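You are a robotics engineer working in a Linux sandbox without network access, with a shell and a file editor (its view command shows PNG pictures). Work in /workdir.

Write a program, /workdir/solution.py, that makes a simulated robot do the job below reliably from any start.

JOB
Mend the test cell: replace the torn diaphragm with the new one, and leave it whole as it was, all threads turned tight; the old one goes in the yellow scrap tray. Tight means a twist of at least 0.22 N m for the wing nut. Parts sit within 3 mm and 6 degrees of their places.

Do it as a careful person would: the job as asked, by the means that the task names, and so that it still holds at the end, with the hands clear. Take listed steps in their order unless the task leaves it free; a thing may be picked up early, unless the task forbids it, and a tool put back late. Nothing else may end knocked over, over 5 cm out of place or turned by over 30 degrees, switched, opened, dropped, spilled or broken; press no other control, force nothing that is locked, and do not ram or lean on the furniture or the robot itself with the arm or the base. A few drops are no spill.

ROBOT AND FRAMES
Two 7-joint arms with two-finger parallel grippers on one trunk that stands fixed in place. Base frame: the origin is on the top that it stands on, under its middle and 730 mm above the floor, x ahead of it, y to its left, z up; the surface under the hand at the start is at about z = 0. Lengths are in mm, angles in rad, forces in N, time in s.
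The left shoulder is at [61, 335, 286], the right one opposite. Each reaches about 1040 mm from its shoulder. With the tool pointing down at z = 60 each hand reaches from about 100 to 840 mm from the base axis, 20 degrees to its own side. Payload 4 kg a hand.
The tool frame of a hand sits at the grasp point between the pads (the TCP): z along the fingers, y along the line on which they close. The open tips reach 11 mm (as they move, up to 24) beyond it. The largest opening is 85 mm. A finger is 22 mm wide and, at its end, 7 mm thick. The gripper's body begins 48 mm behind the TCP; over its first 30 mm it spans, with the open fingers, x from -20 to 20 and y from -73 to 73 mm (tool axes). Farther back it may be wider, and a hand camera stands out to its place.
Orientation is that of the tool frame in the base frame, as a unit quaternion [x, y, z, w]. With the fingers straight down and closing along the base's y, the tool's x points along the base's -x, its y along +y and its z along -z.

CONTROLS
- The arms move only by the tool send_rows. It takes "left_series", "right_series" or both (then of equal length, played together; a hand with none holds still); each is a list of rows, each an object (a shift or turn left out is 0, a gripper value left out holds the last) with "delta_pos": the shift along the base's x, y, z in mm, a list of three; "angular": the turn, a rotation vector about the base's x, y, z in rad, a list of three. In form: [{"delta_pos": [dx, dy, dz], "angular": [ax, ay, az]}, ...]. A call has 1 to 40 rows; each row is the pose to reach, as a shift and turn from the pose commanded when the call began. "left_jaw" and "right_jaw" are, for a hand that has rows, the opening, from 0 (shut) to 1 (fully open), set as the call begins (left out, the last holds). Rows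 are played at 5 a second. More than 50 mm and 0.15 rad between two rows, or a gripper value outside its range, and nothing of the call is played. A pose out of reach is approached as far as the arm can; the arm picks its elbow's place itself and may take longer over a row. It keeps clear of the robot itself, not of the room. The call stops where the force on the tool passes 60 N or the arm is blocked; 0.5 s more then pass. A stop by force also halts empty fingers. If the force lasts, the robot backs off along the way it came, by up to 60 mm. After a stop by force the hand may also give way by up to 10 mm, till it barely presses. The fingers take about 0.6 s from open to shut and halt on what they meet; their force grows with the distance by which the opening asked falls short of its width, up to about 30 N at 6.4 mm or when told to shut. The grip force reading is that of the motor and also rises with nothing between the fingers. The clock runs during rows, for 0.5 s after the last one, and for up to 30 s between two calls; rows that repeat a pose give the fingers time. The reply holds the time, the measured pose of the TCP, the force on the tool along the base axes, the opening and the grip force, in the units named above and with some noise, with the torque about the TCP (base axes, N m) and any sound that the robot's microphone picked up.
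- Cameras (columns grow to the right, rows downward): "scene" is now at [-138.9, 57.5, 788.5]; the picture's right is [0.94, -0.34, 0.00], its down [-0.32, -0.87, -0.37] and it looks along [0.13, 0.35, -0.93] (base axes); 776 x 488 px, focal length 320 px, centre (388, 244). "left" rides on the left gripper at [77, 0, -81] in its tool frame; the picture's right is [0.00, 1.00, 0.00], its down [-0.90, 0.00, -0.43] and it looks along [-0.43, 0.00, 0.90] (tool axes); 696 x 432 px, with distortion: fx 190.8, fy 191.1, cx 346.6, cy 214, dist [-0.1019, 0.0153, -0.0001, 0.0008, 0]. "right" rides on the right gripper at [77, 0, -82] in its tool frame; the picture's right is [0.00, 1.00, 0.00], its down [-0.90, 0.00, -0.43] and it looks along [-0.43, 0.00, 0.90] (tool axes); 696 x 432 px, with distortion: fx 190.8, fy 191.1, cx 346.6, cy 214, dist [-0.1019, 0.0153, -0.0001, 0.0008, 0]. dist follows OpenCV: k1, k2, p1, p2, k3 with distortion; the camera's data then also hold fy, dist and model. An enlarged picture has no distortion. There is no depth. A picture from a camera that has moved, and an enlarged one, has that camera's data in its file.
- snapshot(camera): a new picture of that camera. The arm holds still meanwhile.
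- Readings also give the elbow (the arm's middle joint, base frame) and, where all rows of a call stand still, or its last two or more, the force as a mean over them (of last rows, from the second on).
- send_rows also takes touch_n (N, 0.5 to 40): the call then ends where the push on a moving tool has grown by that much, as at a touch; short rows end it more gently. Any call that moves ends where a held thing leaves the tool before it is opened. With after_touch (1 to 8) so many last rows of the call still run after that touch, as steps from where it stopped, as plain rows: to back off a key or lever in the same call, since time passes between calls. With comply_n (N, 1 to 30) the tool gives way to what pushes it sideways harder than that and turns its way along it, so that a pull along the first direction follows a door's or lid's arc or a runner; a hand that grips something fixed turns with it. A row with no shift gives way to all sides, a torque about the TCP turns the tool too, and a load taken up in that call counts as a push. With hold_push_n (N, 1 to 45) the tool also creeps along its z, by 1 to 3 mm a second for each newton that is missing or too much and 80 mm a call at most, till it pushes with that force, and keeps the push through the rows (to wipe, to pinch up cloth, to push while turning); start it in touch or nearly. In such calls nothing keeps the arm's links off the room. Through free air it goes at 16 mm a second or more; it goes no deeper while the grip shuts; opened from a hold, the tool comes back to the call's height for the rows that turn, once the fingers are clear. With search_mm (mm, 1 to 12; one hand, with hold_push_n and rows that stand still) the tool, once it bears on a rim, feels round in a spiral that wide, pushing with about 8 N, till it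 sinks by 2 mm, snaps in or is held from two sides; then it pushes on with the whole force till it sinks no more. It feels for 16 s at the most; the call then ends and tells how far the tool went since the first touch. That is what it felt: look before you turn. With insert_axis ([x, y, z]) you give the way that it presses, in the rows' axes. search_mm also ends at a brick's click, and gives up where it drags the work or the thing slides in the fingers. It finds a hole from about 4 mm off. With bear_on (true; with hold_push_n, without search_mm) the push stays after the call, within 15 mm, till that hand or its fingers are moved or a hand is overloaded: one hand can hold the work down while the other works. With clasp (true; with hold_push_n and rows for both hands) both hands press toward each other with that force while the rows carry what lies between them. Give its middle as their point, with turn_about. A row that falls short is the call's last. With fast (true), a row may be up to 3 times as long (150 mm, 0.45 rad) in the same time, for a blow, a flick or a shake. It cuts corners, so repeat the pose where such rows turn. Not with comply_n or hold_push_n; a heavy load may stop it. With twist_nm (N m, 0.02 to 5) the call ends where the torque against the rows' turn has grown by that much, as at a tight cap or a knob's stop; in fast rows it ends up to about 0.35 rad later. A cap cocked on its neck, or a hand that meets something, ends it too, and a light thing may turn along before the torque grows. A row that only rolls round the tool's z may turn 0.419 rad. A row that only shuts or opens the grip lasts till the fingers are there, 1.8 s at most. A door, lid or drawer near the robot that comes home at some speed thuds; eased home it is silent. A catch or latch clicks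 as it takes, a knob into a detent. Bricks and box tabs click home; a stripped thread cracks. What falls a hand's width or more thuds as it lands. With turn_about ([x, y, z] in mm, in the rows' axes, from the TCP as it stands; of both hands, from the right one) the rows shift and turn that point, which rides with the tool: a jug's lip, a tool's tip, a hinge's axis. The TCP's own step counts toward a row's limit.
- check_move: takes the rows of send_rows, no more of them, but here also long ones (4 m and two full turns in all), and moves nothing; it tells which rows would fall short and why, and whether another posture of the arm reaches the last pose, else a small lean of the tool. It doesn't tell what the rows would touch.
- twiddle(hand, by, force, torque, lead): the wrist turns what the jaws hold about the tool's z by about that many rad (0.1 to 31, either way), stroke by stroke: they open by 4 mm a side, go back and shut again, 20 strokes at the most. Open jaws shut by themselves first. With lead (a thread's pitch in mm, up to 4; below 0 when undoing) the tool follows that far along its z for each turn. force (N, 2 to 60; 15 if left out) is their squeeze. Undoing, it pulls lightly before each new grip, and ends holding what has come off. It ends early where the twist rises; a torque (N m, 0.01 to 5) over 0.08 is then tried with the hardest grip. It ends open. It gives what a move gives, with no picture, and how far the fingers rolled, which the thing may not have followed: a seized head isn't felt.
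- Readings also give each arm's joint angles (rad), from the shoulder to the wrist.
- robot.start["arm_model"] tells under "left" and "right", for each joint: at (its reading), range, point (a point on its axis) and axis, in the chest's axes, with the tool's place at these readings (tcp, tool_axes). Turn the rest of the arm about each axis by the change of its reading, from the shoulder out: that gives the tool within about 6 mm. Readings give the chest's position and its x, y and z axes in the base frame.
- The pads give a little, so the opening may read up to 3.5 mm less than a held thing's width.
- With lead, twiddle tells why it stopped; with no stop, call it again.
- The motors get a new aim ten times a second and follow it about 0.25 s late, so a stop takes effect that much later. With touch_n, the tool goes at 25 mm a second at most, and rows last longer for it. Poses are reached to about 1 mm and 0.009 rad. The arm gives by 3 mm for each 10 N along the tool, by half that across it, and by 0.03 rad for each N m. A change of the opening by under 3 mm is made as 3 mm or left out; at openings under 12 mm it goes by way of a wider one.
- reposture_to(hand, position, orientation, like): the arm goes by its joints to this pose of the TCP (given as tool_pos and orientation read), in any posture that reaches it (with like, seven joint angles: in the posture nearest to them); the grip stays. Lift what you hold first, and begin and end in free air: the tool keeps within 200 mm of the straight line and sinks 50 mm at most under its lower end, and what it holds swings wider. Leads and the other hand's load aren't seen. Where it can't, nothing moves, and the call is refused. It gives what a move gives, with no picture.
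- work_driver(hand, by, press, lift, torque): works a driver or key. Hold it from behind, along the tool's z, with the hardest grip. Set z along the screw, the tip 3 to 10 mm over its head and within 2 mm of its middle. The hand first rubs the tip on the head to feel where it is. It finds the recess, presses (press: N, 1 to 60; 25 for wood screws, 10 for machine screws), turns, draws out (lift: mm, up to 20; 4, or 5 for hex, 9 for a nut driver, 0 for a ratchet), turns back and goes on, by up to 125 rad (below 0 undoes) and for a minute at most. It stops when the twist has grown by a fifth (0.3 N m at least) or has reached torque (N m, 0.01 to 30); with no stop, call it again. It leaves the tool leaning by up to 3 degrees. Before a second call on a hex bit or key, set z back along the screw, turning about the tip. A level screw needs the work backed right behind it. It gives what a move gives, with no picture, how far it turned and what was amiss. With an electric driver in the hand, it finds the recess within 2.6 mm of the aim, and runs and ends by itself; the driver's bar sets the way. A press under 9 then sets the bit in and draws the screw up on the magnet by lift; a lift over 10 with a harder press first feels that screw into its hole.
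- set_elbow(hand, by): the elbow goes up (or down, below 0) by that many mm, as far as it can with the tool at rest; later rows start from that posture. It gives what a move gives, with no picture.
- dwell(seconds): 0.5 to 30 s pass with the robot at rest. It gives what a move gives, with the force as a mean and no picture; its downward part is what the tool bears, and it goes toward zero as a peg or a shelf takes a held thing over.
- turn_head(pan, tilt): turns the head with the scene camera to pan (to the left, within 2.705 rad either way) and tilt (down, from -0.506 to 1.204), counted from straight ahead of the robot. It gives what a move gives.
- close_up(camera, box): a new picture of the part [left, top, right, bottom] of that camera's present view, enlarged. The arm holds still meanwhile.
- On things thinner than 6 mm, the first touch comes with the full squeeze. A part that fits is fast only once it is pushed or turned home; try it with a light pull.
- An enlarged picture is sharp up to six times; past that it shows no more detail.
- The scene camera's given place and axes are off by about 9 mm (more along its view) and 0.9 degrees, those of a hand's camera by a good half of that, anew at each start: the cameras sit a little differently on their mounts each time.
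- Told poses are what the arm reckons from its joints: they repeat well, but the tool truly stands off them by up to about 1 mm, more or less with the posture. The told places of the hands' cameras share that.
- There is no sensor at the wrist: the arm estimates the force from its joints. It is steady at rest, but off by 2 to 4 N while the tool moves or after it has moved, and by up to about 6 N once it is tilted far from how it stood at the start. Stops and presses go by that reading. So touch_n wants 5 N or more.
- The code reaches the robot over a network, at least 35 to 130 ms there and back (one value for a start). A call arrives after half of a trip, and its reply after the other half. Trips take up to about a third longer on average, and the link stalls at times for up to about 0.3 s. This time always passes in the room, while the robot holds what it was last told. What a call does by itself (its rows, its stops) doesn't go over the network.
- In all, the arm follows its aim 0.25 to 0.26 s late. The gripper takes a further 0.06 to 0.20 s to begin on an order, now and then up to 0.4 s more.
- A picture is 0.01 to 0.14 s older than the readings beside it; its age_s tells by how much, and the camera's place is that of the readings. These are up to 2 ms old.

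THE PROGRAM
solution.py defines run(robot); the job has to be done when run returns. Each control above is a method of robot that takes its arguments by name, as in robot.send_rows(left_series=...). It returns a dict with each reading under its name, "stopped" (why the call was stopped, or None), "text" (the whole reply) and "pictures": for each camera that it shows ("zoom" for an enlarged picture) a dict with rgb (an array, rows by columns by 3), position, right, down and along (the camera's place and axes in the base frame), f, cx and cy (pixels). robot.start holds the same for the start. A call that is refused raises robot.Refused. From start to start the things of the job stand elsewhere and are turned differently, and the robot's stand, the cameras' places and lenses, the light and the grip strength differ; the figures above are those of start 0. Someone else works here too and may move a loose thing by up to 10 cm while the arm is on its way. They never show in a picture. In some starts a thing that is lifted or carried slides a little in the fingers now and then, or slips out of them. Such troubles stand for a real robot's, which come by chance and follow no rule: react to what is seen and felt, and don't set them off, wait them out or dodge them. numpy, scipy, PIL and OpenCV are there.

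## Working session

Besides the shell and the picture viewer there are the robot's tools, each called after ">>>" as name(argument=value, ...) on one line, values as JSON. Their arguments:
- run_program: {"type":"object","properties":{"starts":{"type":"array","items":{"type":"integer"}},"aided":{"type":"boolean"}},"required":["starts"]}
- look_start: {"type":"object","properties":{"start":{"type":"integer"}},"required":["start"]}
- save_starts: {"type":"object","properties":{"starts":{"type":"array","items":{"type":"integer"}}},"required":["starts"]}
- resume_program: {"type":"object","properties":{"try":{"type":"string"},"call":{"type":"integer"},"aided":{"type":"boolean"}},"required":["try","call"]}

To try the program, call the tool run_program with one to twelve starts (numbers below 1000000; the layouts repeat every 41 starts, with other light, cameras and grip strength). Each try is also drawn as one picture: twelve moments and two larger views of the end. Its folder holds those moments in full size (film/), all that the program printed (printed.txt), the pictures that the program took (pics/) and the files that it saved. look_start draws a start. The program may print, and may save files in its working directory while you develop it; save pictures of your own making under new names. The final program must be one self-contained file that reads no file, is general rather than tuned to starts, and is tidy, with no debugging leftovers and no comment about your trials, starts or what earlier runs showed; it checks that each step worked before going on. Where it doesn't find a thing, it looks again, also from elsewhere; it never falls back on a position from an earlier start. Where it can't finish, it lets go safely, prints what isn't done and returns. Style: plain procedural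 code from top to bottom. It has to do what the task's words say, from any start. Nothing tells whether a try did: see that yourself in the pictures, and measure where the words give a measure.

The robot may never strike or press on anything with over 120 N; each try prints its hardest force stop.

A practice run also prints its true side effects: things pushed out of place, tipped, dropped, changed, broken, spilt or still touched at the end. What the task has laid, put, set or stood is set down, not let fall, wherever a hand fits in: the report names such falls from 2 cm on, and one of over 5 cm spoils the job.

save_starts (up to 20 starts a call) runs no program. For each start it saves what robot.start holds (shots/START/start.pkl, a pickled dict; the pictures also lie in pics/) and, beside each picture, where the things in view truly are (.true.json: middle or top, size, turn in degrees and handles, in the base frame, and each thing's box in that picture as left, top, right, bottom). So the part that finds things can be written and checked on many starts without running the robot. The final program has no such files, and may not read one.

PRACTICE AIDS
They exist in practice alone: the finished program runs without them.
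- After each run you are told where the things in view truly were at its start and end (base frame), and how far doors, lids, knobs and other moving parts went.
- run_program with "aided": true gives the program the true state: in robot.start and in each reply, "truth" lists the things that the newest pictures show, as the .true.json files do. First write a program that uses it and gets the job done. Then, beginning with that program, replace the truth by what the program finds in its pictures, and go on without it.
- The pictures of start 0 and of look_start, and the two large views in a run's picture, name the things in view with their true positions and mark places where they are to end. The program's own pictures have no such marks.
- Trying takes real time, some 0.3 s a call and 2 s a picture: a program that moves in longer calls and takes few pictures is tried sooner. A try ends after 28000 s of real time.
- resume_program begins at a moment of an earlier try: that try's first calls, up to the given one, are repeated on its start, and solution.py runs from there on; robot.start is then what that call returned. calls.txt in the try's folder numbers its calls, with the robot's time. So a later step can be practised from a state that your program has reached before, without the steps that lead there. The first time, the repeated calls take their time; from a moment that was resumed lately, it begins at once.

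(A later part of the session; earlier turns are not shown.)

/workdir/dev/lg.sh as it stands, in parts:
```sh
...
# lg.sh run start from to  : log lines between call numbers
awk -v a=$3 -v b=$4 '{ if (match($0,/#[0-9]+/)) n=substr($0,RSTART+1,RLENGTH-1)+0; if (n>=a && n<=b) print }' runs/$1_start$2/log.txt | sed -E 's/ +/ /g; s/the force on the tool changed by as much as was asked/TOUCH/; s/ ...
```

>>> run_program(starts=[30,34,40,41,43,46,48,50,52,54,57,77], aided=true)

```text
start 30: the program ran to its end; ended at 1145 s after 669 calls; force stops 0; side effects: none; picture: runs/028_start30/film.png
truly, at the start (base frame, mm): new diaphragm middle [65.0, 213.0, 10.0], turned 64.0 degrees; clamp ring middle [156.0, 156.0, 46.0], turned -135.0 degrees; cell cover middle [156.0, 156.0, 72.0], turned -135.0 degrees; wing nut middle [204.0, 204.0, 75.0], turned -135.0 degrees; wing nut middle [107.0, 107.0, 75.0], turned -135.0 degrees; yellow scrap tray top [322.0, 279.0, 4.0], turned -135.0 degrees; leaflet middle [385.0, -4.0, 133.0], turned -143.0 degrees; air hose middle [459.0, 516.0, 3.0]; air hose middle [388.0, 586.0, 3.0]; hose plug middle [511.0, 598.0, 8.0], turned 103.0 degrees; hose plug middle [471.0, 638.0, 8.0], turned -19.0 degrees; hose plug middle [542.0, 567.0, 8.0], turned -32.0 degrees; scrap tray middle [322.0, 279.0, 14.0], turned -135.0 degrees; hose plug middle [440.0, 669.0, 8.0], turned 122.0 degrees
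truly, at the end (base frame, mm): clamp ring middle [156.0, 156.0, 46.0], turned -136.0 degrees; cell cover middle [156.0, 156.0, 72.0], turned -135.0 degrees; wing nut middle [204.0, 204.0, 75.0], turned 167.0 degrees; wing nut middle [107.0, 107.0, 75.0], turned -17.0 degrees; torn diaphragm middle [323.0, 280.0, 14.0], turned -150.0 degrees; yellow scrap tray top [322.0, 280.0, 4.0], turned -135.0 degrees; leaflet middle [385.0, -4.0, 133.0], turned -143.0 degrees; scrap tray middle [322.0, 280.0, 14.0], turned -135.0 degrees; blanking plug middle [-126.0, -160.0, 12.0], turned -146.0 degrees; hose plug middle [440.0, 669.0, 8.0], turned 122.0 degrees; hose plug middle [471.0, 638.0, 8.0], turned -19.0 degrees; air hose middle [388.0, 586.0, 3.0]
The test cell is mended and the torn diaphragm lies in the tray.

start 34: the program ran to its end; ended at 1247 s after 724 calls; force stops 0; side effects: none; picture: runs/028_start34/film.png
truly, at the start (base frame, mm): new diaphragm middle [46.0, 217.0, 10.0], turned 61.0 degrees; clamp ring middle [226.0, 226.0, 46.0], turned -135.0 degrees; cell cover middle [226.0, 226.0, 72.0], turned -135.0 degrees; wing nut middle [274.0, 274.0, 75.0], turned -135.0 degrees; wing nut middle [178.0, 178.0, 75.0], turned -135.0 degrees; yellow scrap tray top [392.0, 350.0, 4.0], turned -135.0 degrees; leaflet middle [462.0, 131.0, 133.0], turned -134.0 degrees; air hose middle [530.0, 587.0, 3.0]; air hose middle [459.0, 657.0, 3.0]; hose plug middle [581.0, 669.0, 8.0], turned 103.0 degrees; hose plug middle [612.0, 638.0, 8.0], turned -32.0 degrees; hose plug middle [542.0, 708.0, 8.0], turned -19.0 degrees; scrap tray middle [392.0, 350.0, 14.0], turned -135.0 degrees; hose plug middle [511.0, 740.0, 8.0], turned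 122.0 degrees
truly, at the end (base frame, mm): cell cover middle [227.0, 226.0, 72.0], turned -135.0 degrees; wing nut middle [274.0, 274.0, 75.0], turned -25.0 degrees; wing nut middle [178.0, 178.0, 75.0], turned 51.0 degrees; torn diaphragm middle [390.0, 336.0, 14.0], turned -122.0 degrees; yellow scrap tray top [393.0, 350.0, 4.0], turned -135.0 degrees; leaflet middle [462.0, 131.0, 133.0], turned -134.0 degrees; scrap tray middle [393.0, 350.0, 14.0], turned -135.0 degrees; stud cap middle [-102.0, -42.0, 12.0], turned -133.0 degrees; blanking plug middle [-55.0, -89.0, 12.0], turned -146.0 degrees; cable grommet middle [-194.0, 51.0, 15.0], turned -127.0 degrees
The test cell is mended and the torn diaphragm lies in the tray.

start 40: the program ran to its end; ended at 1112 s after 664 calls; force stops 0; side effects: none; picture: runs/028_start40/film.png
truly, at the start (base frame, mm): new diaphragm middle [4.0, 154.0, 10.0], turned 36.0 degrees; clamp ring middle [156.0, 226.0, 46.0], turned -135.0 degrees; cell cover middle [156.0, 226.0, 72.0], turned -135.0 degrees; wing nut middle [204.0, 274.0, 75.0], turned -135.0 degrees; wing nut middle [107.0, 178.0, 75.0], turned -135.0 degrees; yellow scrap tray top [322.0, 350.0, 4.0], turned -135.0 degrees; leaflet middle [383.0, 110.0, 133.0], turned -126.0 degrees; scrap tray middle [322.0, 350.0, 14.0], turned -135.0 degrees; air hose middle [459.0, 587.0, 3.0]; air hose middle [388.0, 657.0, 3.0]; hose plug middle [542.0, 638.0, 8.0], turned -32.0 degrees; hose plug middle [511.0, 669.0, 8.0], turned 103.0 degrees; hose plug middle [471.0, 708.0, 8.0], turned -19.0 degrees; hose plug middle [440.0, 740.0, 8.0], turned 122.0 degrees
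truly, at the end (base frame, mm): cell cover middle [155.0, 226.0, 72.0], turned -135.0 degrees; wing nut middle [204.0, 274.0, 75.0], turned -20.0 degrees; wing nut middle [107.0, 178.0, 75.0], turned 45.0 degrees; torn diaphragm middle [323.0, 351.0, 14.0], turned -151.0 degrees; yellow scrap tray top [322.0, 350.0, 4.0], turned -135.0 degrees; leaflet middle [383.0, 110.0, 133.0], turned -126.0 degrees; scrap tray middle [322.0, 350.0, 14.0], turned -135.0 degrees; stud cap middle [-172.0, -42.0, 12.0], turned -133.0 degrees; stud cap middle [-219.0, 4.0, 12.0], turned -125.0 degrees; cable grommet middle [-265.0, 51.0, 15.0], turned -127.0 degrees
The test cell is mended and the torn diaphragm lies in the tray.

start 41: the program ran to its end; ended at 1152 s after 707 calls; force stops 0; side effects: none; picture: runs/028_start41/film.png
truly, at the start (base frame, mm): new diaphragm middle [5.0, 247.0, 10.0], turned 50.0 degrees; clamp ring middle [85.0, 156.0, 46.0], turned -135.0 degrees; cell cover middle [85.0, 156.0, 72.0], turned -135.0 degrees; wing nut middle [133.0, 204.0, 75.0], turned -135.0 degrees; wing nut middle [37.0, 107.0, 75.0], turned -135.0 degrees; yellow scrap tray top [251.0, 279.0, 4.0], turned -135.0 degrees; leaflet middle [270.0, -27.0, 133.0], turned -131.0 degrees; hose plug middle [471.0, 567.0, 8.0], turned -32.0 degrees; hose plug middle [440.0, 598.0, 8.0], turned 103.0 degrees; air hose middle [388.0, 516.0, 3.0]; hose plug middle [400.0, 638.0, 8.0], turned -19.0 degrees; air hose middle [318.0, 586.0, 3.0]; hose plug middle [369.0, 669.0, 8.0], turned 122.0 degrees; scrap tray middle [251.0, 279.0, 14.0], turned -135.0 degrees
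truly, at the end (base frame, mm): cell cover middle [86.0, 155.0, 72.0], turned -135.0 degrees; wing nut middle [133.0, 204.0, 75.0], turned -44.0 degrees; wing nut middle [37.0, 107.0, 75.0], turned 32.0 degrees; torn diaphragm middle [253.0, 279.0, 14.0], turned -150.0 degrees; yellow scrap tray top [251.0, 280.0, 4.0], turned -135.0 degrees; leaflet middle [270.0, -27.0, 133.0], turned -131.0 degrees; scrap tray middle [251.0, 280.0, 14.0], turned -135.0 degrees; hose plug middle [440.0, 598.0, 8.0], turned 103.0 degrees; hose plug middle [471.0, 567.0, 8.0], turned -32.0 degrees; hose plug middle [400.0, 638.0, 8.0], turned -19.0 degrees; hose plug middle [369.0, 669.0, 8.0], turned 122.0 degrees; blanking plug middle [-197.0, -160.0, 12.0], turned -146.0 degrees; air hose middle [388.0, 516.0, 3.0]; stud cap middle [-289.0, -66.0, 12.0], turned -125.0 degrees; air hose middle [318.0, 586.0, 3.0]; cable grommet middle [-336.0, -20.0, 15.0], turned -127.0 degrees
The test cell is mended and the torn diaphragm lies in the tray.

start 43: the program ran to its end; ended at 1074 s after 697 calls; force stops 0; side effects: none; picture: runs/028_start43/film.png
truly, at the start (base frame, mm): new diaphragm middle [55.0, 141.0, 10.0], turned 129.0 degrees; clamp ring middle [226.0, 226.0, 46.0], turned -135.0 degrees; cell cover middle [226.0, 226.0, 72.0], turned -135.0 degrees; wing nut middle [274.0, 274.0, 75.0], turned -135.0 degrees; wing nut middle [178.0, 178.0, 75.0], turned -135.0 degrees; yellow scrap tray top [392.0, 350.0, 4.0], turned -135.0 degrees; leaflet middle [423.0, 62.0, 133.0], turned -128.0 degrees; air hose middle [530.0, 587.0, 3.0]; scrap tray middle [392.0, 350.0, 14.0], turned -135.0 degrees; air hose middle [459.0, 657.0, 3.0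]; hose plug middle [612.0, 638.0, 8.0], turned -32.0 degrees; hose plug middle [581.0, 669.0, 8.0], turned 103.0 degrees; hose plug middle [542.0, 708.0, 8.0], turned -19.0 degrees; hose plug middle [511.0, 740.0, 8.0], turned 122.0 degrees
truly, at the end (base frame, mm): cell cover middle [227.0, 226.0, 72.0], turned -135.0 degrees; wing nut middle [274.0, 274.0, 75.0], turned -170.0 degrees; wing nut middle [234.0, 340.0, 14.0], turned 74.0 degrees; torn diaphragm middle [391.0, 335.0, 14.0], turned -120.0 degrees; yellow scrap tray top [393.0, 350.0, 4.0], turned -135.0 degrees; scrap tray middle [393.0, 350.0, 14.0], turned -135.0 degrees; leaflet middle [423.0, 62.0, 133.0], turned -128.0 degrees; air hose middle [530.0, 587.0, 3.0]; air hose middle [459.0, 657.0, 3.0]
Stopped: the first wing nut doesn't take the thread. Not done: tighten the wing nuts.

start 46: the program ran to its end; ended at 1164 s after 677 calls; force stops 0; side effects: none; picture: runs/028_start46/film.png
truly, at the start (base frame, mm): new diaphragm middle [36.0, 215.0, 10.0], turned -146.0 degrees; clamp ring middle [226.0, 226.0, 46.0], turned -135.0 degrees; cell cover middle [226.0, 226.0, 72.0], turned -135.0 degrees; wing nut middle [274.0, 274.0, 75.0], turned -135.0 degrees; wing nut middle [178.0, 178.0, 75.0], turned -135.0 degrees; yellow scrap tray top [392.0, 350.0, 4.0], turned -135.0 degrees; leaflet middle [459.0, 63.0, 133.0], turned -126.0 degrees; air hose middle [459.0, 657.0, 3.0]; air hose middle [530.0, 587.0, 3.0]; hose plug middle [542.0, 708.0, 8.0], turned -19.0 degrees; hose plug middle [581.0, 669.0, 8.0], turned 103.0 degrees; hose plug middle [511.0, 740.0, 8.0], turned 122.0 degrees; hose plug middle [612.0, 638.0, 8.0], turned -32.0 degrees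; scrap tray middle [392.0, 350.0, 14.0], turned -135.0 degrees
truly, at the end (base frame, mm): clamp ring middle [226.0, 227.0, 46.0], turned -135.0 degrees; cell cover middle [225.0, 227.0, 72.0], turned -135.0 degrees; wing nut middle [274.0, 274.0, 75.0], turned -33.0 degrees; wing nut middle [178.0, 178.0, 75.0], turned 42.0 degrees; torn diaphragm middle [390.0, 337.0, 14.0], turned -120.0 degrees; yellow scrap tray top [392.0, 350.0, 4.0], turned -135.0 degrees; leaflet middle [459.0, 63.0, 133.0], turned -126.0 degrees; scrap tray middle [392.0, 350.0, 14.0], turned -135.0 degrees; stud cap middle [-102.0, -42.0, 12.0], turned -133.0 degrees; blanking plug middle [-55.0, -89.0, 12.0], turned -146.0 degrees; stud cap middle [-148.0, 4.0, 12.0], turned -125.0 degrees; cable grommet middle [-194.0, 51.0, 15.0], turned -127.0 degrees
The test cell is mended and the torn diaphragm lies in the tray.

start 48: the program ran to its end; ended at 1136 s after 663 calls; force stops 0; side effects: none; picture: runs/028_start48/film.png
truly, at the start (base frame, mm): new diaphragm middle [323.0, -608.0, 10.0], turned -28.0 degrees; clamp ring middle [339.0, -481.0, 46.0], turned -45.0 degrees; cell cover middle [339.0, -481.0, 72.0], turned -45.0 degrees; wing nut middle [291.0, -433.0, 75.0], turned -45.0 degrees; wing nut middle [388.0, -529.0, 75.0], turned -45.0 degrees; yellow scrap tray top [216.0, -315.0, 4.0], turned -45.0 degrees; leaflet middle [560.0, -266.0, 133.0], turned -51.0 degrees; stud cap middle [608.0, -809.0, 12.0], turned -43.0 degrees; stud cap middle [562.0, -855.0, 12.0], turned -35.0 degrees; blanking plug middle [655.0, -762.0, 12.0], turned -56.0 degrees; cable grommet middle [515.0, -901.0, 15.0], turned -37.0 degrees; square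 bung middle [656.0, -857.0, 9.0], turned -35.0 degrees; blanking plug middle [608.0, -903.0, 12.0], turned -48.0 degrees; gaiter middle [703.0, -812.0, 18.0], turned -47.0 degrees; square bung middle [563.0, -951.0, 9.0], turned -46.0 degrees
truly, at the end (base frame, mm): clamp ring middle [340.0, -481.0, 46.0], turned -45.0 degrees; cell cover middle [340.0, -481.0, 72.0], turned -45.0 degrees; wing nut middle [291.0, -433.0, 75.0], turned -67.0 degrees; wing nut middle [388.0, -529.0, 75.0], turned 50.0 degrees; torn diaphragm middle [217.0, -313.0, 14.0], turned -134.0 degrees; yellow scrap tray top [216.0, -314.0, 4.0], turned -45.0 degrees; scrap tray middle [216.0, -314.0, 14.0], turned -45.0 degrees; leaflet middle [560.0, -266.0, 133.0], turned -51.0 degrees
The test cell is mended and the torn diaphragm lies in the tray.

start 50: the program ran to its end; ended at 1149 s after 656 calls; force stops 0; side effects: none; picture: runs/028_start50/film.png
truly, at the start (base frame, mm): new diaphragm middle [85.0, 93.0, 10.0], turned 174.0 degrees; clamp ring middle [226.0, 226.0, 46.0], turned -135.0 degrees; cell cover middle [226.0, 226.0, 72.0], turned -135.0 degrees; wing nut middle [274.0, 274.0, 75.0], turned -135.0 degrees; wing nut middle [178.0, 178.0, 75.0], turned -135.0 degrees; yellow scrap tray top [392.0, 350.0, 4.0], turned -135.0 degrees; leaflet middle [419.0, 21.0, 133.0], turned -131.0 degrees; scrap tray middle [392.0, 350.0, 14.0], turned -135.0 degrees; air hose middle [530.0, 587.0, 3.0]; air hose middle [459.0, 657.0, 3.0]; hose plug middle [612.0, 638.0, 8.0], turned -32.0 degrees; hose plug middle [581.0, 669.0, 8.0], turned 103.0 degrees; hose plug middle [542.0, 708.0, 8.0], turned -19.0 degrees; hose plug middle [511.0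, 740.0, 8.0], turned 122.0 degrees
truly, at the end (base frame, mm): cell cover middle [227.0, 227.0, 72.0], turned -135.0 degrees; wing nut middle [274.0, 274.0, 75.0], turned -10.0 degrees; wing nut middle [178.0, 178.0, 75.0], turned 28.0 degrees; torn diaphragm middle [391.0, 336.0, 14.0], turned -120.0 degrees; yellow scrap tray top [393.0, 350.0, 4.0], turned -135.0 degrees; leaflet middle [419.0, 21.0, 133.0], turned -131.0 degrees; scrap tray middle [393.0, 350.0, 14.0], turned -135.0 degrees; stud cap middle [-102.0, -42.0, 12.0], turned -133.0 degrees; blanking plug middle [-55.0, -89.0, 12.0], turned -146.0 degrees; stud cap middle [-148.0, 4.0, 12.0], turned -125.0 degrees; cable grommet middle [-194.0, 51.0, 15.0], turned -127.0 degrees
The test cell is mended and the torn diaphragm lies in the tray.

start 52: the program ran to its end; ended at 1168 s after 672 calls; force stops 0; side effects: none; picture: runs/028_start52/film.png
truly, at the start (base frame, mm): new diaphragm middle [132.0, 73.0, 10.0], turned -72.0 degrees; clamp ring middle [226.0, 226.0, 46.0], turned -135.0 degrees; cell cover middle [226.0, 226.0, 72.0], turned -135.0 degrees; wing nut middle [274.0, 274.0, 75.0], turned -135.0 degrees; wing nut middle [178.0, 178.0, 75.0], turned -135.0 degrees; yellow scrap tray top [392.0, 350.0, 4.0], turned -135.0 degrees; leaflet middle [479.0, 84.0, 133.0], turned -139.0 degrees; scrap tray middle [392.0, 350.0, 14.0], turned -135.0 degrees; air hose middle [459.0, 657.0, 3.0]; air hose middle [530.0, 587.0, 3.0]; hose plug middle [542.0, 708.0, 8.0], turned -19.0 degrees; hose plug middle [581.0, 669.0, 8.0], turned 103.0 degrees
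truly, at the end (base frame, mm): new diaphragm middle [227.0, 227.0, 45.0], turned -72.0 degrees; cell cover middle [226.0, 227.0, 72.0], turned -135.0 degrees; wing nut middle [274.0, 274.0, 75.0], turned -104.0 degrees; wing nut middle [178.0, 178.0, 75.0], turned -114.0 degrees; torn diaphragm middle [390.0, 336.0, 14.0], turned -120.0 degrees; yellow scrap tray top [393.0, 350.0, 4.0], turned -135.0 degrees; leaflet middle [479.0, 84.0, 133.0], turned -139.0 degrees; scrap tray middle [393.0, 350.0, 14.0], turned -135.0 degrees; stud cap middle [-102.0, -42.0, 12.0], turned -133.0 degrees; stud cap middle [-148.0, 4.0, 12.0], turned -125.0 degrees; cable grommet middle [-194.0, 51.0, 15.0], turned -127.0 degrees
The test cell is mended and the torn diaphragm lies in the tray.

start 54: the program ran to its end; ended at 1786 s after 1067 calls; force stops 0; side effects: none; picture: runs/028_start54/film.png
truly, at the start (base frame, mm): new diaphragm middle [36.0, 136.0, 10.0], turned -79.0 degrees; clamp ring middle [226.0, 226.0, 46.0], turned -135.0 degrees; cell cover middle [226.0, 226.0, 72.0], turned -135.0 degrees; wing nut middle [274.0, 274.0, 75.0], turned -135.0 degrees; wing nut middle [178.0, 178.0, 75.0], turned -135.0 degrees; yellow scrap tray top [392.0, 350.0, 4.0], turned -135.0 degrees; leaflet middle [396.0, 19.0, 133.0], turned -128.0 degrees; scrap tray middle [392.0, 350.0, 14.0], turned -135.0 degrees; air hose middle [530.0, 587.0, 3.0]; air hose middle [459.0, 657.0, 3.0]; hose plug middle [612.0, 638.0, 8.0], turned -32.0 degrees; hose plug middle [581.0, 669.0, 8.0], turned 103.0 degrees; hose plug middle [542.0, 708.0, 8.0], turned -19.0 degrees; hose plug middle [511.0, 740.0, 8.0], turned 122.0 degrees
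truly, at the end (base frame, mm): clamp ring middle [226.0, 228.0, 48.0], turned 60.0 degrees; piston middle [226.0, 228.0, 53.0], turned -137.0 degrees; spring middle [226.0, 227.0, 60.0], turned -28.0 degrees; spring cap middle [227.0, 228.0, 78.0], turned -78.0 degrees; cell cover middle [212.0, 340.0, 19.0], turned -135.0 degrees; wing nut middle [222.0, 124.0, 14.0], turned 150.0 degrees; wing nut middle [124.0, 124.0, 14.0], turned 45.0 degrees; torn diaphragm middle [384.0, 342.0, 14.0], turned -119.0 degrees; yellow scrap tray top [393.0, 351.0, 4.0], turned -135.0 degrees; scrap tray middle [393.0, 351.0, 14.0], turned -135.0 degrees; leaflet middle [396.0, 19.0, 133.0], turned -128.0 degrees
The clamp ring has slipped out of the fingers.
Stopped: the cover could not be set in place. Not done: put the cell together; tighten the wing nuts.

start 57: the program ran to its end; ended at 1159 s after 668 calls; force stops 0; side effects: none; picture: runs/028_start57/film.png
truly, at the start (base frame, mm): new diaphragm middle [239.0, -525.0, 10.0], turned -57.0 degrees; clamp ring middle [339.0, -481.0, 46.0], turned -45.0 degrees; cell cover middle [339.0, -481.0, 72.0], turned -45.0 degrees; wing nut middle [291.0, -433.0, 75.0], turned -45.0 degrees; wing nut middle [388.0, -529.0, 75.0], turned -45.0 degrees; yellow scrap tray top [216.0, -315.0, 4.0], turned -45.0 degrees; leaflet middle [506.0, -257.0, 133.0], turned -48.0 degrees; scrap tray middle [216.0, -315.0, 14.0], turned -45.0 degrees
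truly, at the end (base frame, mm): new diaphragm middle [339.0, -481.0, 45.0], turned 63.0 degrees; clamp ring middle [339.0, -481.0, 46.0], turned -44.0 degrees; cell cover middle [339.0, -481.0, 72.0], turned -45.0 degrees; wing nut middle [291.0, -433.0, 75.0], turned -60.0 degrees; wing nut middle [388.0, -529.0, 75.0], turned 65.0 degrees; torn diaphragm middle [214.0, -317.0, 14.0], turned -149.0 degrees; yellow scrap tray top [216.0, -315.0, 4.0], turned -45.0 degrees; scrap tray middle [216.0, -315.0, 14.0], turned -45.0 degrees; leaflet middle [506.0, -257.0, 133.0], turned -48.0 degrees
The test cell is mended and the torn diaphragm lies in the tray.

start 77: the program ran to its end; ended at 1236 s after 766 calls; force stops 0; side effects: none; picture: runs/028_start77/film.png
truly, at the start (base frame, mm): new diaphragm middle [277.0, 227.0, 10.0], turned -81.0 degrees; clamp ring middle [191.0, 262.0, 46.0], turned -135.0 degrees; cell cover middle [191.0, 262.0, 72.0], turned -135.0 degrees; wing nut middle [239.0, 310.0, 75.0], turned -135.0 degrees; wing nut middle [143.0, 214.0, 75.0], turned -135.0 degrees; yellow scrap tray top [357.0, 385.0, 4.0], turned -135.0 degrees; leaflet middle [401.0, 93.0, 133.0], turned -143.0 degrees; scrap tray middle [357.0, 385.0, 14.0], turned -135.0 degrees; air hose middle [494.0, 622.0, 3.0]; air hose middle [424.0, 692.0, 3.0]; hose plug middle [577.0, 673.0, 8.0], turned -32.0 degrees; hose plug middle [546.0, 704.0, 8.0], turned 103.0 degrees; hose plug middle [506.0, 744.0, 8.0], turned -19.0 degrees; hose plug middle [475.0, 775.0, 8.0], turned 122.0 degrees
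truly, at the end (base frame, mm): new diaphragm middle [190.0, 262.0, 45.0], turned -66.0 degrees; cell cover middle [191.0, 262.0, 72.0], turned -135.0 degrees; wing nut middle [239.0, 310.0, 75.0], turned 105.0 degrees; wing nut middle [143.0, 213.0, 75.0], turned 58.0 degrees; torn diaphragm middle [358.0, 386.0, 14.0], turned -135.0 degrees; yellow scrap tray top [357.0, 385.0, 4.0], turned -135.0 degrees; leaflet middle [401.0, 93.0, 133.0], turned -143.0 degrees; scrap tray middle [357.0, 385.0, 14.0], turned -135.0 degrees; stud cap middle [-137.0, -7.0, 12.0], turned -133.0 degrees; blanking plug middle [-91.0, -54.0, 12.0], turned -146.0 degrees; stud cap middle [-183.0, 40.0, 12.0], turned -125.0 degrees; cable grommet middle [-230.0, 86.0, 15.0], turned -127.0 degrees
The clamp ring has slipped out of the fingers.
The cover has slipped out of the fingers.
The test cell is mended and the torn diaphragm lies in the tray.
```

```bash
cd /workdir; grep -c leant runs/028_*/log.txt | sed 's/.*start//; s/.log.txt//' | tr '\n' ' '; echo; grep -c SHORT runs/028_*/log.txt | sed 's/.*start//; s/.log.txt//' | tr '\n' ' '; echo; F='s/  */ /g; s/array//g; s/checks//; s/stopped in row/ST/; s/the commanded.*//; s/the force on the tool changed by as much as was asked/TOUCH/; s/(right hand)//'; awk '/> start_thread \[.first/,0' runs/028_start43/log.txt | sed "$F" | cut -c1-170 | head -75
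```

```text
30:0 34:0 40:0 41:0 43:0 46:0 48:0 50:0 52:0 54:0 57:0 77:0 
30:0 34:1 40:0 41:0 43:0 46:0 48:1 50:0 52:0 54:0 57:0 77:0 
 > start_thread ['first wing nut'] #571
 > pick ['first wing nut', 'on_stud'] #571
 > over_cell ['first wing nut'] #571
 #572 send2 t945 [226.9 227.4 142.4] az46.4 F [0.9, 1.3, -1.7] Tz 0.01 o 48.3 e582 j3 0.30 j7 -0.30 
 #573 send2 t946 [226.5 228.1 142. ] az38.5 F [1.6, 0.2, -1.1] Tz -0.03 o 48.3 e579 j3 0.34 j7 -0.43 
 #574 send3 t948 [226.5 228.4 240.8] az38.5 F [2.3, -1.1, -1.8] Tz -0.11 o 48.3 e601 j3 0.37 j7 -0.46 
 #575 repo0 t951 [226.6 228.6 240.8] az38.6 F [0.9, -0.3, -2.4] Tz -0.07 o 48.3 e580 j3 -0.71 j7 -0.90 
 < over_cell ['first wing nut'] #575 False  0 cpu 0.0
 < plan_taking ['first wing nut'] #575 False  0 cpu 0.0
 < plan_taking ['first wing nut'] #577 (([234.65, 338.63, 39.08, 1.31, 0.14]), ([233.53, 338.18, 39.08, 1.3 , 0.14]))  2 cpu 0.1
 #578 send6 t954 [234.6 339. 145.9] az74.9 F [2.3, -0.8, -3.8] Tz 0.02 o 36.4 e496 j3 -0.74 j7 -0.31 
 < locate ['first wing nut'] #579 0.579 q [0.52, 0.58, 0.41] at [234.96 341.44 -0. ] err [-0.04 1.44 -0. ] yaw 75.0 true 74.0 tilt 0/0.0  0 cpu 1.1
 #580 send2 t956 [234.1 338.4 70. ] az75.1 F [2.2, 0.0, -2.4] Tz -0.02 o 36.4 e467 j3 -0.73 j7 -0.36 
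 #581 send3 t957 [234.5 338.6 58.3] az75.1 F [2.1, -0.2, -1.7] Tz -0.04 o 36.4 e461 j3 -0.73 j7 -0.37 {'touch_n': 12} 
 #582 send4 t958 [234.1 339. 39.1] az75.1 F [1.5, 0.8, -1.6] Tz 0.0 o 36.4 e452 j3 -0.71 j7 -0.38 {'touch_n': 12} 
 #583 send3 t960 [234.2 339. 39.2] az75.1 F [1.5, 0.8, -1.6] Tz -0.01 o 8.0 e452 j3 -0.71 j7 -0.38 
 < note_grip ['first wing nut'] #584 False in hand [-3.09 0. 39.16] n28  0 cpu 0.1
 #585 send3 t961 [234.1 338.7 146. ] az75.1 F [2.1, 0.4, -5.1] Tz 0.08 o 8.0 e494 j3 -0.77 j7 -0.32 
 > bring ['first wing nut', 'parking'] #585
 #587 send1 t962 [234.2 338.9 146.5] az74.5 F [1.2, -0.2, -4.3] Tz 0.06 o 8.0 e495 j3 -0.77 j7 -0.33 
 > lower_onto [] #587
 < measure_sag [] #588 False first wing nut in hand [-3.09 0. 39.16] err [-0.29 1.37 -0.7 ] yaw 74.5 true 74.0 tilt 0/0.1  0 cpu 0.0
 #589 send2 t964 [232.9 338.3 59.6] az74.6 F [1.6, 0.9, -2.7] Tz -0.02 o 8.0 e466 j3 -0.71 j7 -0.39 
 #590 send2 t965 [233.2 337.6 51.4] az75.0 F [1.1, 0.3, -1.7] Tz 0.07 o 8.0 e460 j3 -0.71 j7 -0.37 {'touch_n': 12} 
 #591 send2 t966 [233.8 338.1 45.7] az74.5 F [0.8, 0.6, -3.4] Tz 0.02 o 8.0 e457 j3 -0.70 j7 -0.38 {'touch_n': 12} 
 #592 send9 t968 [234.2 339.1 39.2] az74.5 F [1.8, -1.1, -2.6] Tz 0.12 o 8.0 e454 j3 -0.70 j7 -0.38 {'touch_n': 6} ST 9 : TOUCH; 
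 < lower_onto [] #592 True off goal [ 0.8 0.81 -0.01]  0 cpu 0.1
 < bring ['first wing nut', 'parking'] #592 [234.19 340.59 0. ]  1 cpu 0.4
 > release ['first wing nut'] #592
 #593 send3 t970 [233.7 338.3 39.2] az74.5 F [1.2, -1.1, -3.1] Tz 0.13 o 36.0 e454 j3 -0.70 j7 -0.39 
 #594 send3 t971 [232.7 338.7 146.1] az74.5 F [1.4, -0.1, -3.9] Tz 0.02 o 36.0 e499 j3 -0.72 j7 -0.32 
 < locate ['first wing nut'] #595 0.58 q [0.58, 0.55, 0.31] at [235.17 340.74 0. ] err [0.17 0.74 0. ] yaw 75.1 true 74.0 tilt 0/0.0  0 cpu 1.0
 < release ['first wing nut'] #595 True  0 cpu 1.0
 < pick ['first wing nut', 'on_stud'] #595 False  3 cpu 3.5
 > pick ['first wing nut', 'on_stud'] #595
 < plan_taking ['first wing nut'] #595 False  0 cpu 0.0
 < plan_taking ['first wing nut'] #597 (([234.53, 338.32, 39.08, 1.31, 0.14]), ([233.53, 338.18, 39.08, 1.3 , 0.14]))  2 cpu 0.1
 #598 send1 t974 [235.9 337.9 146.6] az75.0 F [0.4, 0.2, -3.0] Tz 0.0 o 36.0 e499 j3 -0.73 j7 -0.30 
 < locate ['first wing nut'] #599 0.591 q [0.59, 0.55, 0.57] at [235.02 340.8 -0. ] err [ 0.02 0.8 -0. ] yaw 73.0 true 74.0 tilt 0/0.0  0 cpu 1.0
 #600 send2 t975 [234. 339.4 68.9] az73.3 F [1.8, -0.5, -1.2] Tz -0.03 o 36.0 e468 j3 -0.70 j7 -0.39 
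 #601 send2 t976 [234. 337.9 58.6] az73.0 F [0.5, 0.1, -2.2] Tz 0.04 o 36.0 e465 j3 -0.69 j7 -0.40 {'touch_n': 12} 
 #602 send4 t978 [234.4 337.6 39.3] az73.0 F [1.2, -0.6, -2.0] Tz 0.04 o 36.0 e456 j3 -0.68 j7 -0.40 {'touch_n': 12} 
 #603 send3 t979 [234.5 337.7 39.2] az73.0 F [1.4, -0.7, -2.3] Tz 0.01 o 8.0 e456 j3 -0.68 j7 -0.40 
 < note_grip ['first wing nut'] #604 False in hand [-2.39 0. 39.25] n28  0 cpu 0.1
 #605 send3 t981 [234.4 337.7 146.1] az73.0 F [0.8, 0.0, -2.3] Tz 0.15 o 8.0 e498 j3 -0.73 j7 -0.34 
 > bring ['first wing nut', 'parking'] #605
 #607 send1 t982 [233.8 338.3 146. ] az74.7 F [3.0, -0.8, -3.5] Tz 0.17 o 8.0 e498 j3 -0.73 j7 -0.32 
 > lower_onto [] #607
 < measure_sag [] #608 False first wing nut in hand [-2.39 0. 39.25] err [-0.26 1.26 -0.2 ] yaw 74.7 true 75.0 tilt 0/0.4  0 cpu 0.1
 #609 send2 t983 [232.9 337. 60.3] az74.7 F [1.1, 0.4, -2.8] Tz -0.08 o 8.0 e466 j3 -0.71 j7 -0.37 
 #610 send2 t984 [234.2 337.3 51.5] az74.8 F [1.4, -0.6, -1.0] Tz 0.04 o 8.0 e461 j3 -0.70 j7 -0.38 {'touch_n': 12} 
 #611 send2 t985 [233.2 337.6 44.5] az74.7 F [1.1, 0.6, -2.2] Tz -0.04 o 8.0 e458 j3 -0.70 j7 -0.38 {'touch_n': 12} 
 #612 send8 t987 [233.4 338.7 39.2] az74.7 F [0.7, 0.8, -1.6] Tz -0.03 o 8.0 e455 j3 -0.69 j7 -0.37 {'touch_n': 6} ST 8 : TOUCH; 
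 < lower_onto [] #612 True off goal [-0.14 1.14 -0. ]  0 cpu 0.1
 < bring ['first wing nut', 'parking'] #612 [234.19 340.59 0. ]  1 cpu 0.7
 > release ['first wing nut'] #612
 #613 send3 t989 [233. 337.7 39.3] az74.7 F [0.4, 0.0, -1.9] Tz -0.05 o 36.0 e456 j3 -0.69 j7 -0.38 
 #614 send3 t991 [232.9 337.8 145.4] az74.8 F [1.3, -0.5, -3.3] Tz 0.11 o 36.0 e499 j3 -0.71 j7 -0.31 
 < locate ['first wing nut'] #615 0.543 q [0.53, 0.54, 0.46] at [234.19 341.22 0. ] err [0.19 1.22 0. ] yaw 75.5 true 75.0 tilt 0/0.0  0 cpu 0.7
 < release ['first wing nut'] #615 True  0 cpu 0.7
 < pick ['first wing nut', 'on_stud'] #615 False  3 cpu 3.2
 > pick ['first wing nut', 'on_stud'] #615
 < plan_taking ['first wing nut'] #615 False  0 cpu 0.0
 < plan_taking ['first wing nut'] #617 (([233.56, 338.79, 39.08, 1.32, 0.14]), ([233.53, 338.18, 39.08, 1.3 , 0.14]))  2 cpu 0.0
 #618 send1 t994 [234. 339. 146.9] az75.6 F [2.4, -1.0, -3.7] Tz 0.15 o 36.0 e500 j3 -0.72 j7 -0.29 
 < locate ['first wing nut'] #619 0.555 q [0.49, 0.55, 0.49] at [234.14 341.29 0. ] err [0.14 1.29 0. ] yaw 75.4 true 75.0 tilt 0/0.0  0 cpu 1.0
 #620 send2 t996 [232.8 339.8 69.6] az75.3 F [1.3, -0.1, -2.4] Tz -0.05 o 36.0 e468 j3 -0.70 j7 -0.35 
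 #621 send3 t997 [234.1 337.8 58.6] az75.3 F [1.4, -1.0, 0.2] Tz -0.02 o 36.0 e464 j3 -0.70 j7 -0.35 {'touch_n': 12} 
 #622 send4 t998 [233.7 339.3 39.2] az75.3 F [0.8, 0.4, -3.1] Tz -0.1 o 36.0 e456 j3 -0.68 j7 -0.37 {'touch_n': 12} 
 #623 send3 t1000 [233.8 339.2 39.1] az75.3 F [0.6, 0.5, -3.1] Tz -0.1 o 8.0 e456 j3 -0.68 j7 -0.37 
 < note_grip ['first wing nut'] #624 False in hand [-3.53 0. 39. ] n28  0 cpu 0.1
 #625 send3 t1002 [233.7 339. 144.5] az75.3 F [1.1, 1.1, -0.9] Tz 0.05 o 8.0 e500 j3 -0.71 j7 -0.30 
 > bring ['first wing nut', 'parking'] #625
 #627 send1 t1004 [233.7 339.1 147.5] az74.7 F [1.2, -0.5, -2.2] Tz 0.01 o 8.0 e501 j3 -0.71 j7 -0.30 
 > lower_onto [] #627
```

```bash
cd /workdir; ls; ls runs | tail -30; wc -l src/*.py
```

```text
dev
pics
runs
shots
solution.py
src
src_016
src_019
src_022
src_024
src_027
start0
tab.py
024_start24
024_start25
024_start3
024_start36
025_start36
026_start36
027_start17
027_start20
027_start27
027_start28
027_start29
027_start30
027_start31
027_start32
027_start33
027_start34
027_start37
027_start38
028_start30
028_start34
028_start40
028_start41
028_start43
028_start46
028_start48
028_start50
028_start52
028_start54
028_start57
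028_start77
   77 src/a_head.py
   97 src/b_shapes.py
   81 src/c_parts.py
  201 src/d_vision.py
  153 src/e_scene.py
  220 src/f_arm.py
  141 src/g_survey.py
  237 src/h_plan.py
  258 src/i_handle.py
  157 src/j_nuts.py
   74 src/k_job.py
 1696 total
```

```bash
cd /workdir; cat src/a_head.py src/b_shapes.py src/c_parts.py
```

```text
"""Replace the torn diaphragm of the test cell.

One arm does the job while the other stands aside.  Every part is found by
fitting its outline to pictures of the hand camera, on the bench, in the cell
and in the fingers.  Lengths are in mm and angles in rad; a pose is a 4 x 4
matrix in the base frame, and a part's own origin is the middle of its foot.
"""
import contextlib
import itertools
import math

import cv2
import numpy as np
from scipy.optimize import least_squares
from scipy.spatial import ConvexHull
from scipy.spatial.transform import Rotation

UP = np.array([0.0, 0.0, 1.0])
TURN = 2 * math.pi
QUARTER = TURN / 4
DEG = math.pi / 180


# ---------------------------------------------------------------- geometry

def pose_of(place=(0, 0, 0), turn=(0, 0, 0)):
    pose = np.eye(4)
    pose[:3, :3] = Rotation.from_rotvec(turn).as_matrix()
    pose[:3, 3] = place
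    return pose


def standing(place, yaw=0.0):
    return pose_of(place, yaw * UP)


def apply(pose, points):
    return np.asarray(points, float) @ pose[:3, :3].T + pose[:3, 3]


def inverse(pose):
    return np.linalg.inv(pose)


def shifted(pose, shift):
    return pose_of(shift) @ pose


def heading(angle):
    return np.array([math.cos(angle), math.sin(angle), 0.0])


def bearing(vector):
    return math.atan2(vector[1], vector[0])


def wrap(angle, period=TURN):
    return (angle + period / 2) % period - period / 2


def unit(vectors):
    return vectors / np.maximum(np.linalg.norm(vectors, axis=-1, keepdims=True), 1e-9)


def apart(a, b):
    """The level distance between two places."""
    return math.hypot(a[0] - b[0], a[1] - b[1])


def tilt_of(pose):
    return math.acos(min(1.0, max(-1.0, pose[2, 2])))


def yaw_of(pose):
    return bearing(pose[:3, 0])


# ------------------------------------------------------------------ shapes

def hoops(profile):
    return np.array([r * heading(i * TURN / 16) + z * UP for r, z in profile for i in range(16)])


def lathe(profile, x=0.0):
    """A turned solid from its (radius, height) outline, counter-clockwise."""
    profile = np.array(profile, float)
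    section = np.zeros((500, 200), np.uint8)
    cv2.fillPoly(section, [np.round(profile * 5).astype(np.int32)], 1)
    section = cv2.erode(section, np.ones((3, 3), np.uint8), borderValue=1)
    return {"kind": "lathe", "profile": profile, "at": np.array([x, 0.0, 0.0]), "section": section,
            "corners": hoops(profile) + (x, 0, 0)}


def prism(one_face, other_face):
    faces = np.array([one_face, other_face], float)
    corners = faces.reshape(-1, 3)
    return {"kind": "prism", "faces": faces, "planes": ConvexHull(corners).equations, "corners": corners}


def block(x0, x1, y0, y1, z0, z1):
    corners = [(x0, y0), (x1, y0), (x1, y1), (x0, y1)]
    return prism([(x, y, z0) for x, y in corners], [(x, y, z1) for x, y in corners])


def coil(radius, wire, turns, heights):
    """A wound wire whose middle has these heights after these turns."""
    return {"kind": "coil", "radius": radius, "wire": wire, "turns": turns, "heights": heights,
            "corners": hoops([(radius + wire, heights[0] - wire), (radius + wire, heights[-1] + wire)])}


def corners_of(solids):
    return np.concatenate([solid["corners"] for solid in solids])


def inside(solid, points):
    if solid["kind"] == "prism":
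        return (points @ solid["planes"][:, :3].T + solid["planes"][:, 3]).max(-1) < -0.15
    if solid["kind"] == "lathe":
        local = points - solid["at"]
        r = np.clip(np.hypot(local[..., 0], local[..., 1]) * 5 + 0.5, 0, 199).astype(int)
        z = np.clip(local[..., 2] * 5 + 0.5, 0, 499).astype(int)
        return (solid["section"][z, r] > 0) & (local[..., 2] > 0.2)
    laps = np.arctan2(points[..., 1:2], points[..., :1]) / TURN % 1 + np.arange(solid["turns"][-1])
    above = np.abs(points[..., 2:] - np.interp(laps, solid["turns"], solid["heights"])).min(-1)
    return np.hypot(np.hypot(points[..., 0], points[..., 1]) - solid["radius"], above) < solid["wire"] - 0.25


def along_line(a, b, gap):
    count = int(np.linalg.norm(b - a) / gap)
    share = (np.arange(count)[:, None] + 0.5) / max(count, 1)
    return a + share * (b - a), np.tile(unit(b - a), (count, 1))


def outline(solid, eye, gap):
    """Points and directions along the edges and contours that an eye may see."""
    lines = []
    if solid["kind"] == "prism":
        one, other = solid["faces"]
        for i in range(len(one)):
            for a, b in ((one[i - 1], one[i]), (other[i - 1], other[i]), (one[i], other[i])):
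                lines.append(along_line(a, b, gap))
    elif solid["kind"] == "lathe":
        sight = eye - solid["at"]
        for (r0, z0), (r, z) in zip(np.roll(solid["profile"], 1, 0), solid["profile"]):
            angles = np.linspace(0, TURN, int(TURN * r / gap), endpoint=False)
            out = np.stack([np.cos(angles), np.sin(angles), 0 * angles], 1)
            lines.append((solid["at"] + r * out + z * UP, np.cross(UP, out)))
            if r == r0 and z > z0 and math.hypot(*sight[:2]) > r > 0:
                for side in (-1, 1):
                    rim = heading(bearing(sight) + side * math.acos(r / math.hypot(*sight[:2])))
                    lines.append(along_line(solid["at"] + r * rim + z0 * UP, solid["at"] + r * rim + z * UP, gap))
    else:
        laps = np.linspace(0, solid["turns"][-1], int(solid["turns"][-1] * TURN * solid["radius"] / gap))
        core = np.stack([solid["radius"] * np.cos(TURN * laps), solid["radius"] * np.sin(TURN * laps),
                         np.interp(laps, solid["turns"], solid["heights"])], 1)
        run = unit(np.gradient(core, axis=0))
        out = unit(np.cross(run, eye - core)) * solid["wire"]
        lines += [(core + out, run), (core - out, run)]
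    return np.concatenate([line[0] for line in lines]), np.concatenate([line[1] for line in lines])


def hidden(points, eye, bodies):
    """Which points lie behind or in one of the bodies, given as (solids, pose)."""
    steps = 0.7 * 1.11 ** np.arange(50) + 0.35 * np.arange(50)
    rays = points[:, None] + unit(eye - points)[:, None] * steps[:, None]
    rays = np.where((steps < np.linalg.norm(eye - points, axis=1)[:, None])[..., None], rays, eye)
    covered = np.zeros(len(points), bool)
    for solids, pose in bodies:
        local = apply(inverse(pose), rays)
        for solid in solids:
            covered[~covered] = inside(solid, local[~covered]).any(1)
    return covered


# ------------------------------------------------------------------- parts

STUD_X = 68.1
PITCH = 1.25
HEXAGON = [5.5 * heading(i * TURN / 6) for i in range(6)]
WING = [(7.1, 11.3), (18.75, 17.5), (18.75, 28), (-18.75, 28), (-18.75, 17.5), (-7.1, 11.3)]

PLATE = block(-105.8, 105.8, -45.4, 45.4, 0, 5.4)
BODY = block(-83.1, 83.1, -36.1, 36.1, 5.4, 41.9)
BOLTS = [prism([p + (x, y, 5.4) for p in HEXAGON], [p + (x, y, 10.8) for p in HEXAGON])
         for x in (-96, 96) for y in (-33.8, 33.8)]
STUDS = [lathe([(0, 42), (4, 42), (4, 68), (3, 69), (0, 69)], x) for x in (-STUD_X, STUD_X)]
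COVER = [block(-83, 83, -29, 29, 0, 8), lathe([(0, 8), (22, 8), (22, 35), (19, 38), (0, 38)])]
NUT = [lathe([(0, 0), (9.45, 0), (9.45, 10.3), (8.45, 11.3), (0, 11.3)]),
       prism([(x, -3.75, z) for x, z in WING], [(x, 3.75, z) for x, z in WING])]
CAP = [lathe([(0, 0), (11, 0), (11, 5), (16, 5), (16, 13), (13, 16), (0, 16)])]
SPRING = [coil(14.1, 1.7, [0, 0.65, 5.35, 6], [1.9, 1.9, 28.3, 28.3])]
PISTON = [lathe([(7.5, 0), (19, 0), (19, 6), (11, 6), (11, 26.2), (10.2, 27), (8.3, 27), (7.5, 26.2)])]
RING = [lathe([(21, 0), (28, 0), (28, 13), (27, 14), (22, 14), (21, 13)])]
DIAPHRAGM = [lathe([(0, 0), (27.5, 0), (27.5, 3), (20.9, 3), (19.4, 3), (7, 3), (7, 17.5), (5.5, 19), (0, 19)])]
TRAY = [block(-65, 65, -55, 55, 0, 4), block(-65, -62, -55, 55, 4, 28), block(62, 65, -55, 55, 4, 28),
        block(-62, 62, -55, -52, 4, 28), block(-62, 62, 52, 55, 4, 28)]
TRAY_FLOOR = 4.0

# seat: the height of the foot in the cell; entry: how deep it goes in; grip: the TCP's height over the foot;
# opening: of the jaws before and after; width: where they take it; period: the turn after which it looks the same;
# tilts: at which it may lean or lie after a fall, in degrees about its x axis or, below nought, its y axis.
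FIELDS = ("solids", "seat", "entry", "grip", "opening", "width", "period", "tilts")
PARTS = {name: dict(zip(FIELDS, values)) for name, *values in (
    ("first wing nut", NUT, 61, 8, 38, 36, 7.5, TURN / 2, (-60, 90, 108)),
    ("second wing nut", NUT, 61, 8, 38, 36, 7.5, TURN / 2, (-60, 90, 108)),
    ("cover", COVER, 53, 33, 39, 65, 44, TURN / 2, ()),
    ("spring cap", CAP, 70, 5, 29.5, 50, 32, 0, (18, 90, 180)),
    ("spring", SPRING, 45, 21, 35.5, 50, 32, TURN, (18, 90)),
    ("piston", PISTON, 39, 16, 39.5, 40, 22, 0, (18, 111, 180)),
    ("clamp ring", RING, 39, 3, 26, 72, 56, 0, (15, 90)),
    ("torn diaphragm", DIAPHRAGM, 36, 6, 31, 35, 14, 0, (15, 144)),
    ("new diaphragm", DIAPHRAGM, 36, 6, 31, 35, 14, 0, (15, 144)))}
ORDER = list(PARTS)
NUTS = {"first wing nut": -STUD_X, "second wing nut": STUD_X}
STACK = ["cover", "spring cap", "spring", "piston", "clamp ring"]


def moved(solid, x, z):
    if solid["kind"] == "prism":
        return prism(*(solid["faces"] + (x, 0, z)))
    return lathe(solid["profile"] + (0, z), x)


OPEN_CELL = ([PLATE, block(-29, 29, -36.1, 36.1, 5.4, 38.9)] + BOLTS + STUDS
             + [block(29 * side, 83.1 * side, -36.1, 36.1, 5.4, 41.9) for side in (-1, 1)])
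CLOSED_CELL = ([PLATE] + BOLTS + [BODY] + [moved(solid, 0, 53) for solid in COVER]
               + [moved(solid, x, 61) for x in (-STUD_X, STUD_X) for solid in NUT])
CELL_SHADES = [0.25] + [1.0] * 4 + [0.75, 1.0, 1.0] + [0.6, 0.18] * 2


def tip_of(opening):
    """How far the finger tips reach beyond the TCP."""
    return float(np.interp(opening, [0, 20, 40, 56, 72, 85], [24, 24, 22.6, 19.9, 16, 11]))


def fingers(opening):
    """The gripper as blocks in the tool frame."""
    tip, pad = tip_of(opening), opening / 2
    return [block(-x, x, side * (pad + inner), side * (pad + outer), tip - back, tip - front)
            for side in (-1, 1)
            for x, inner, outer, back, front in ((11.5, -0.3, 8, 38, -0.5), (8, 6, 16, 50, 6), (14, 6, 26, 75, 36))]


def hand_points(opening):
    """Points on the fingers, the palm, the camera and the wrist, in the tool frame."""
    solids = fingers(opening) + [block(-20, 20, -45, 45, -78, -48), block(-38, 38, -45, 45, -130, -70),
                                 block(38, 100, -45, 45, -120, -70), block(-50, 50, -50, 50, -360, -130)]
    return np.concatenate([outline(solid, UP, 7)[0] for solid in solids] + [corners_of(solids)])


def part_points(solids):
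    """Points on and in a part, in its own frame."""
    rim = np.concatenate([outline(solid, UP, 7)[0] if solid["kind"] == "prism" else solid["corners"]
                          for solid in solids])
    return np.concatenate([rim, rim * (0.5, 0.5, 1), rim * (1, 0, 1)])
```

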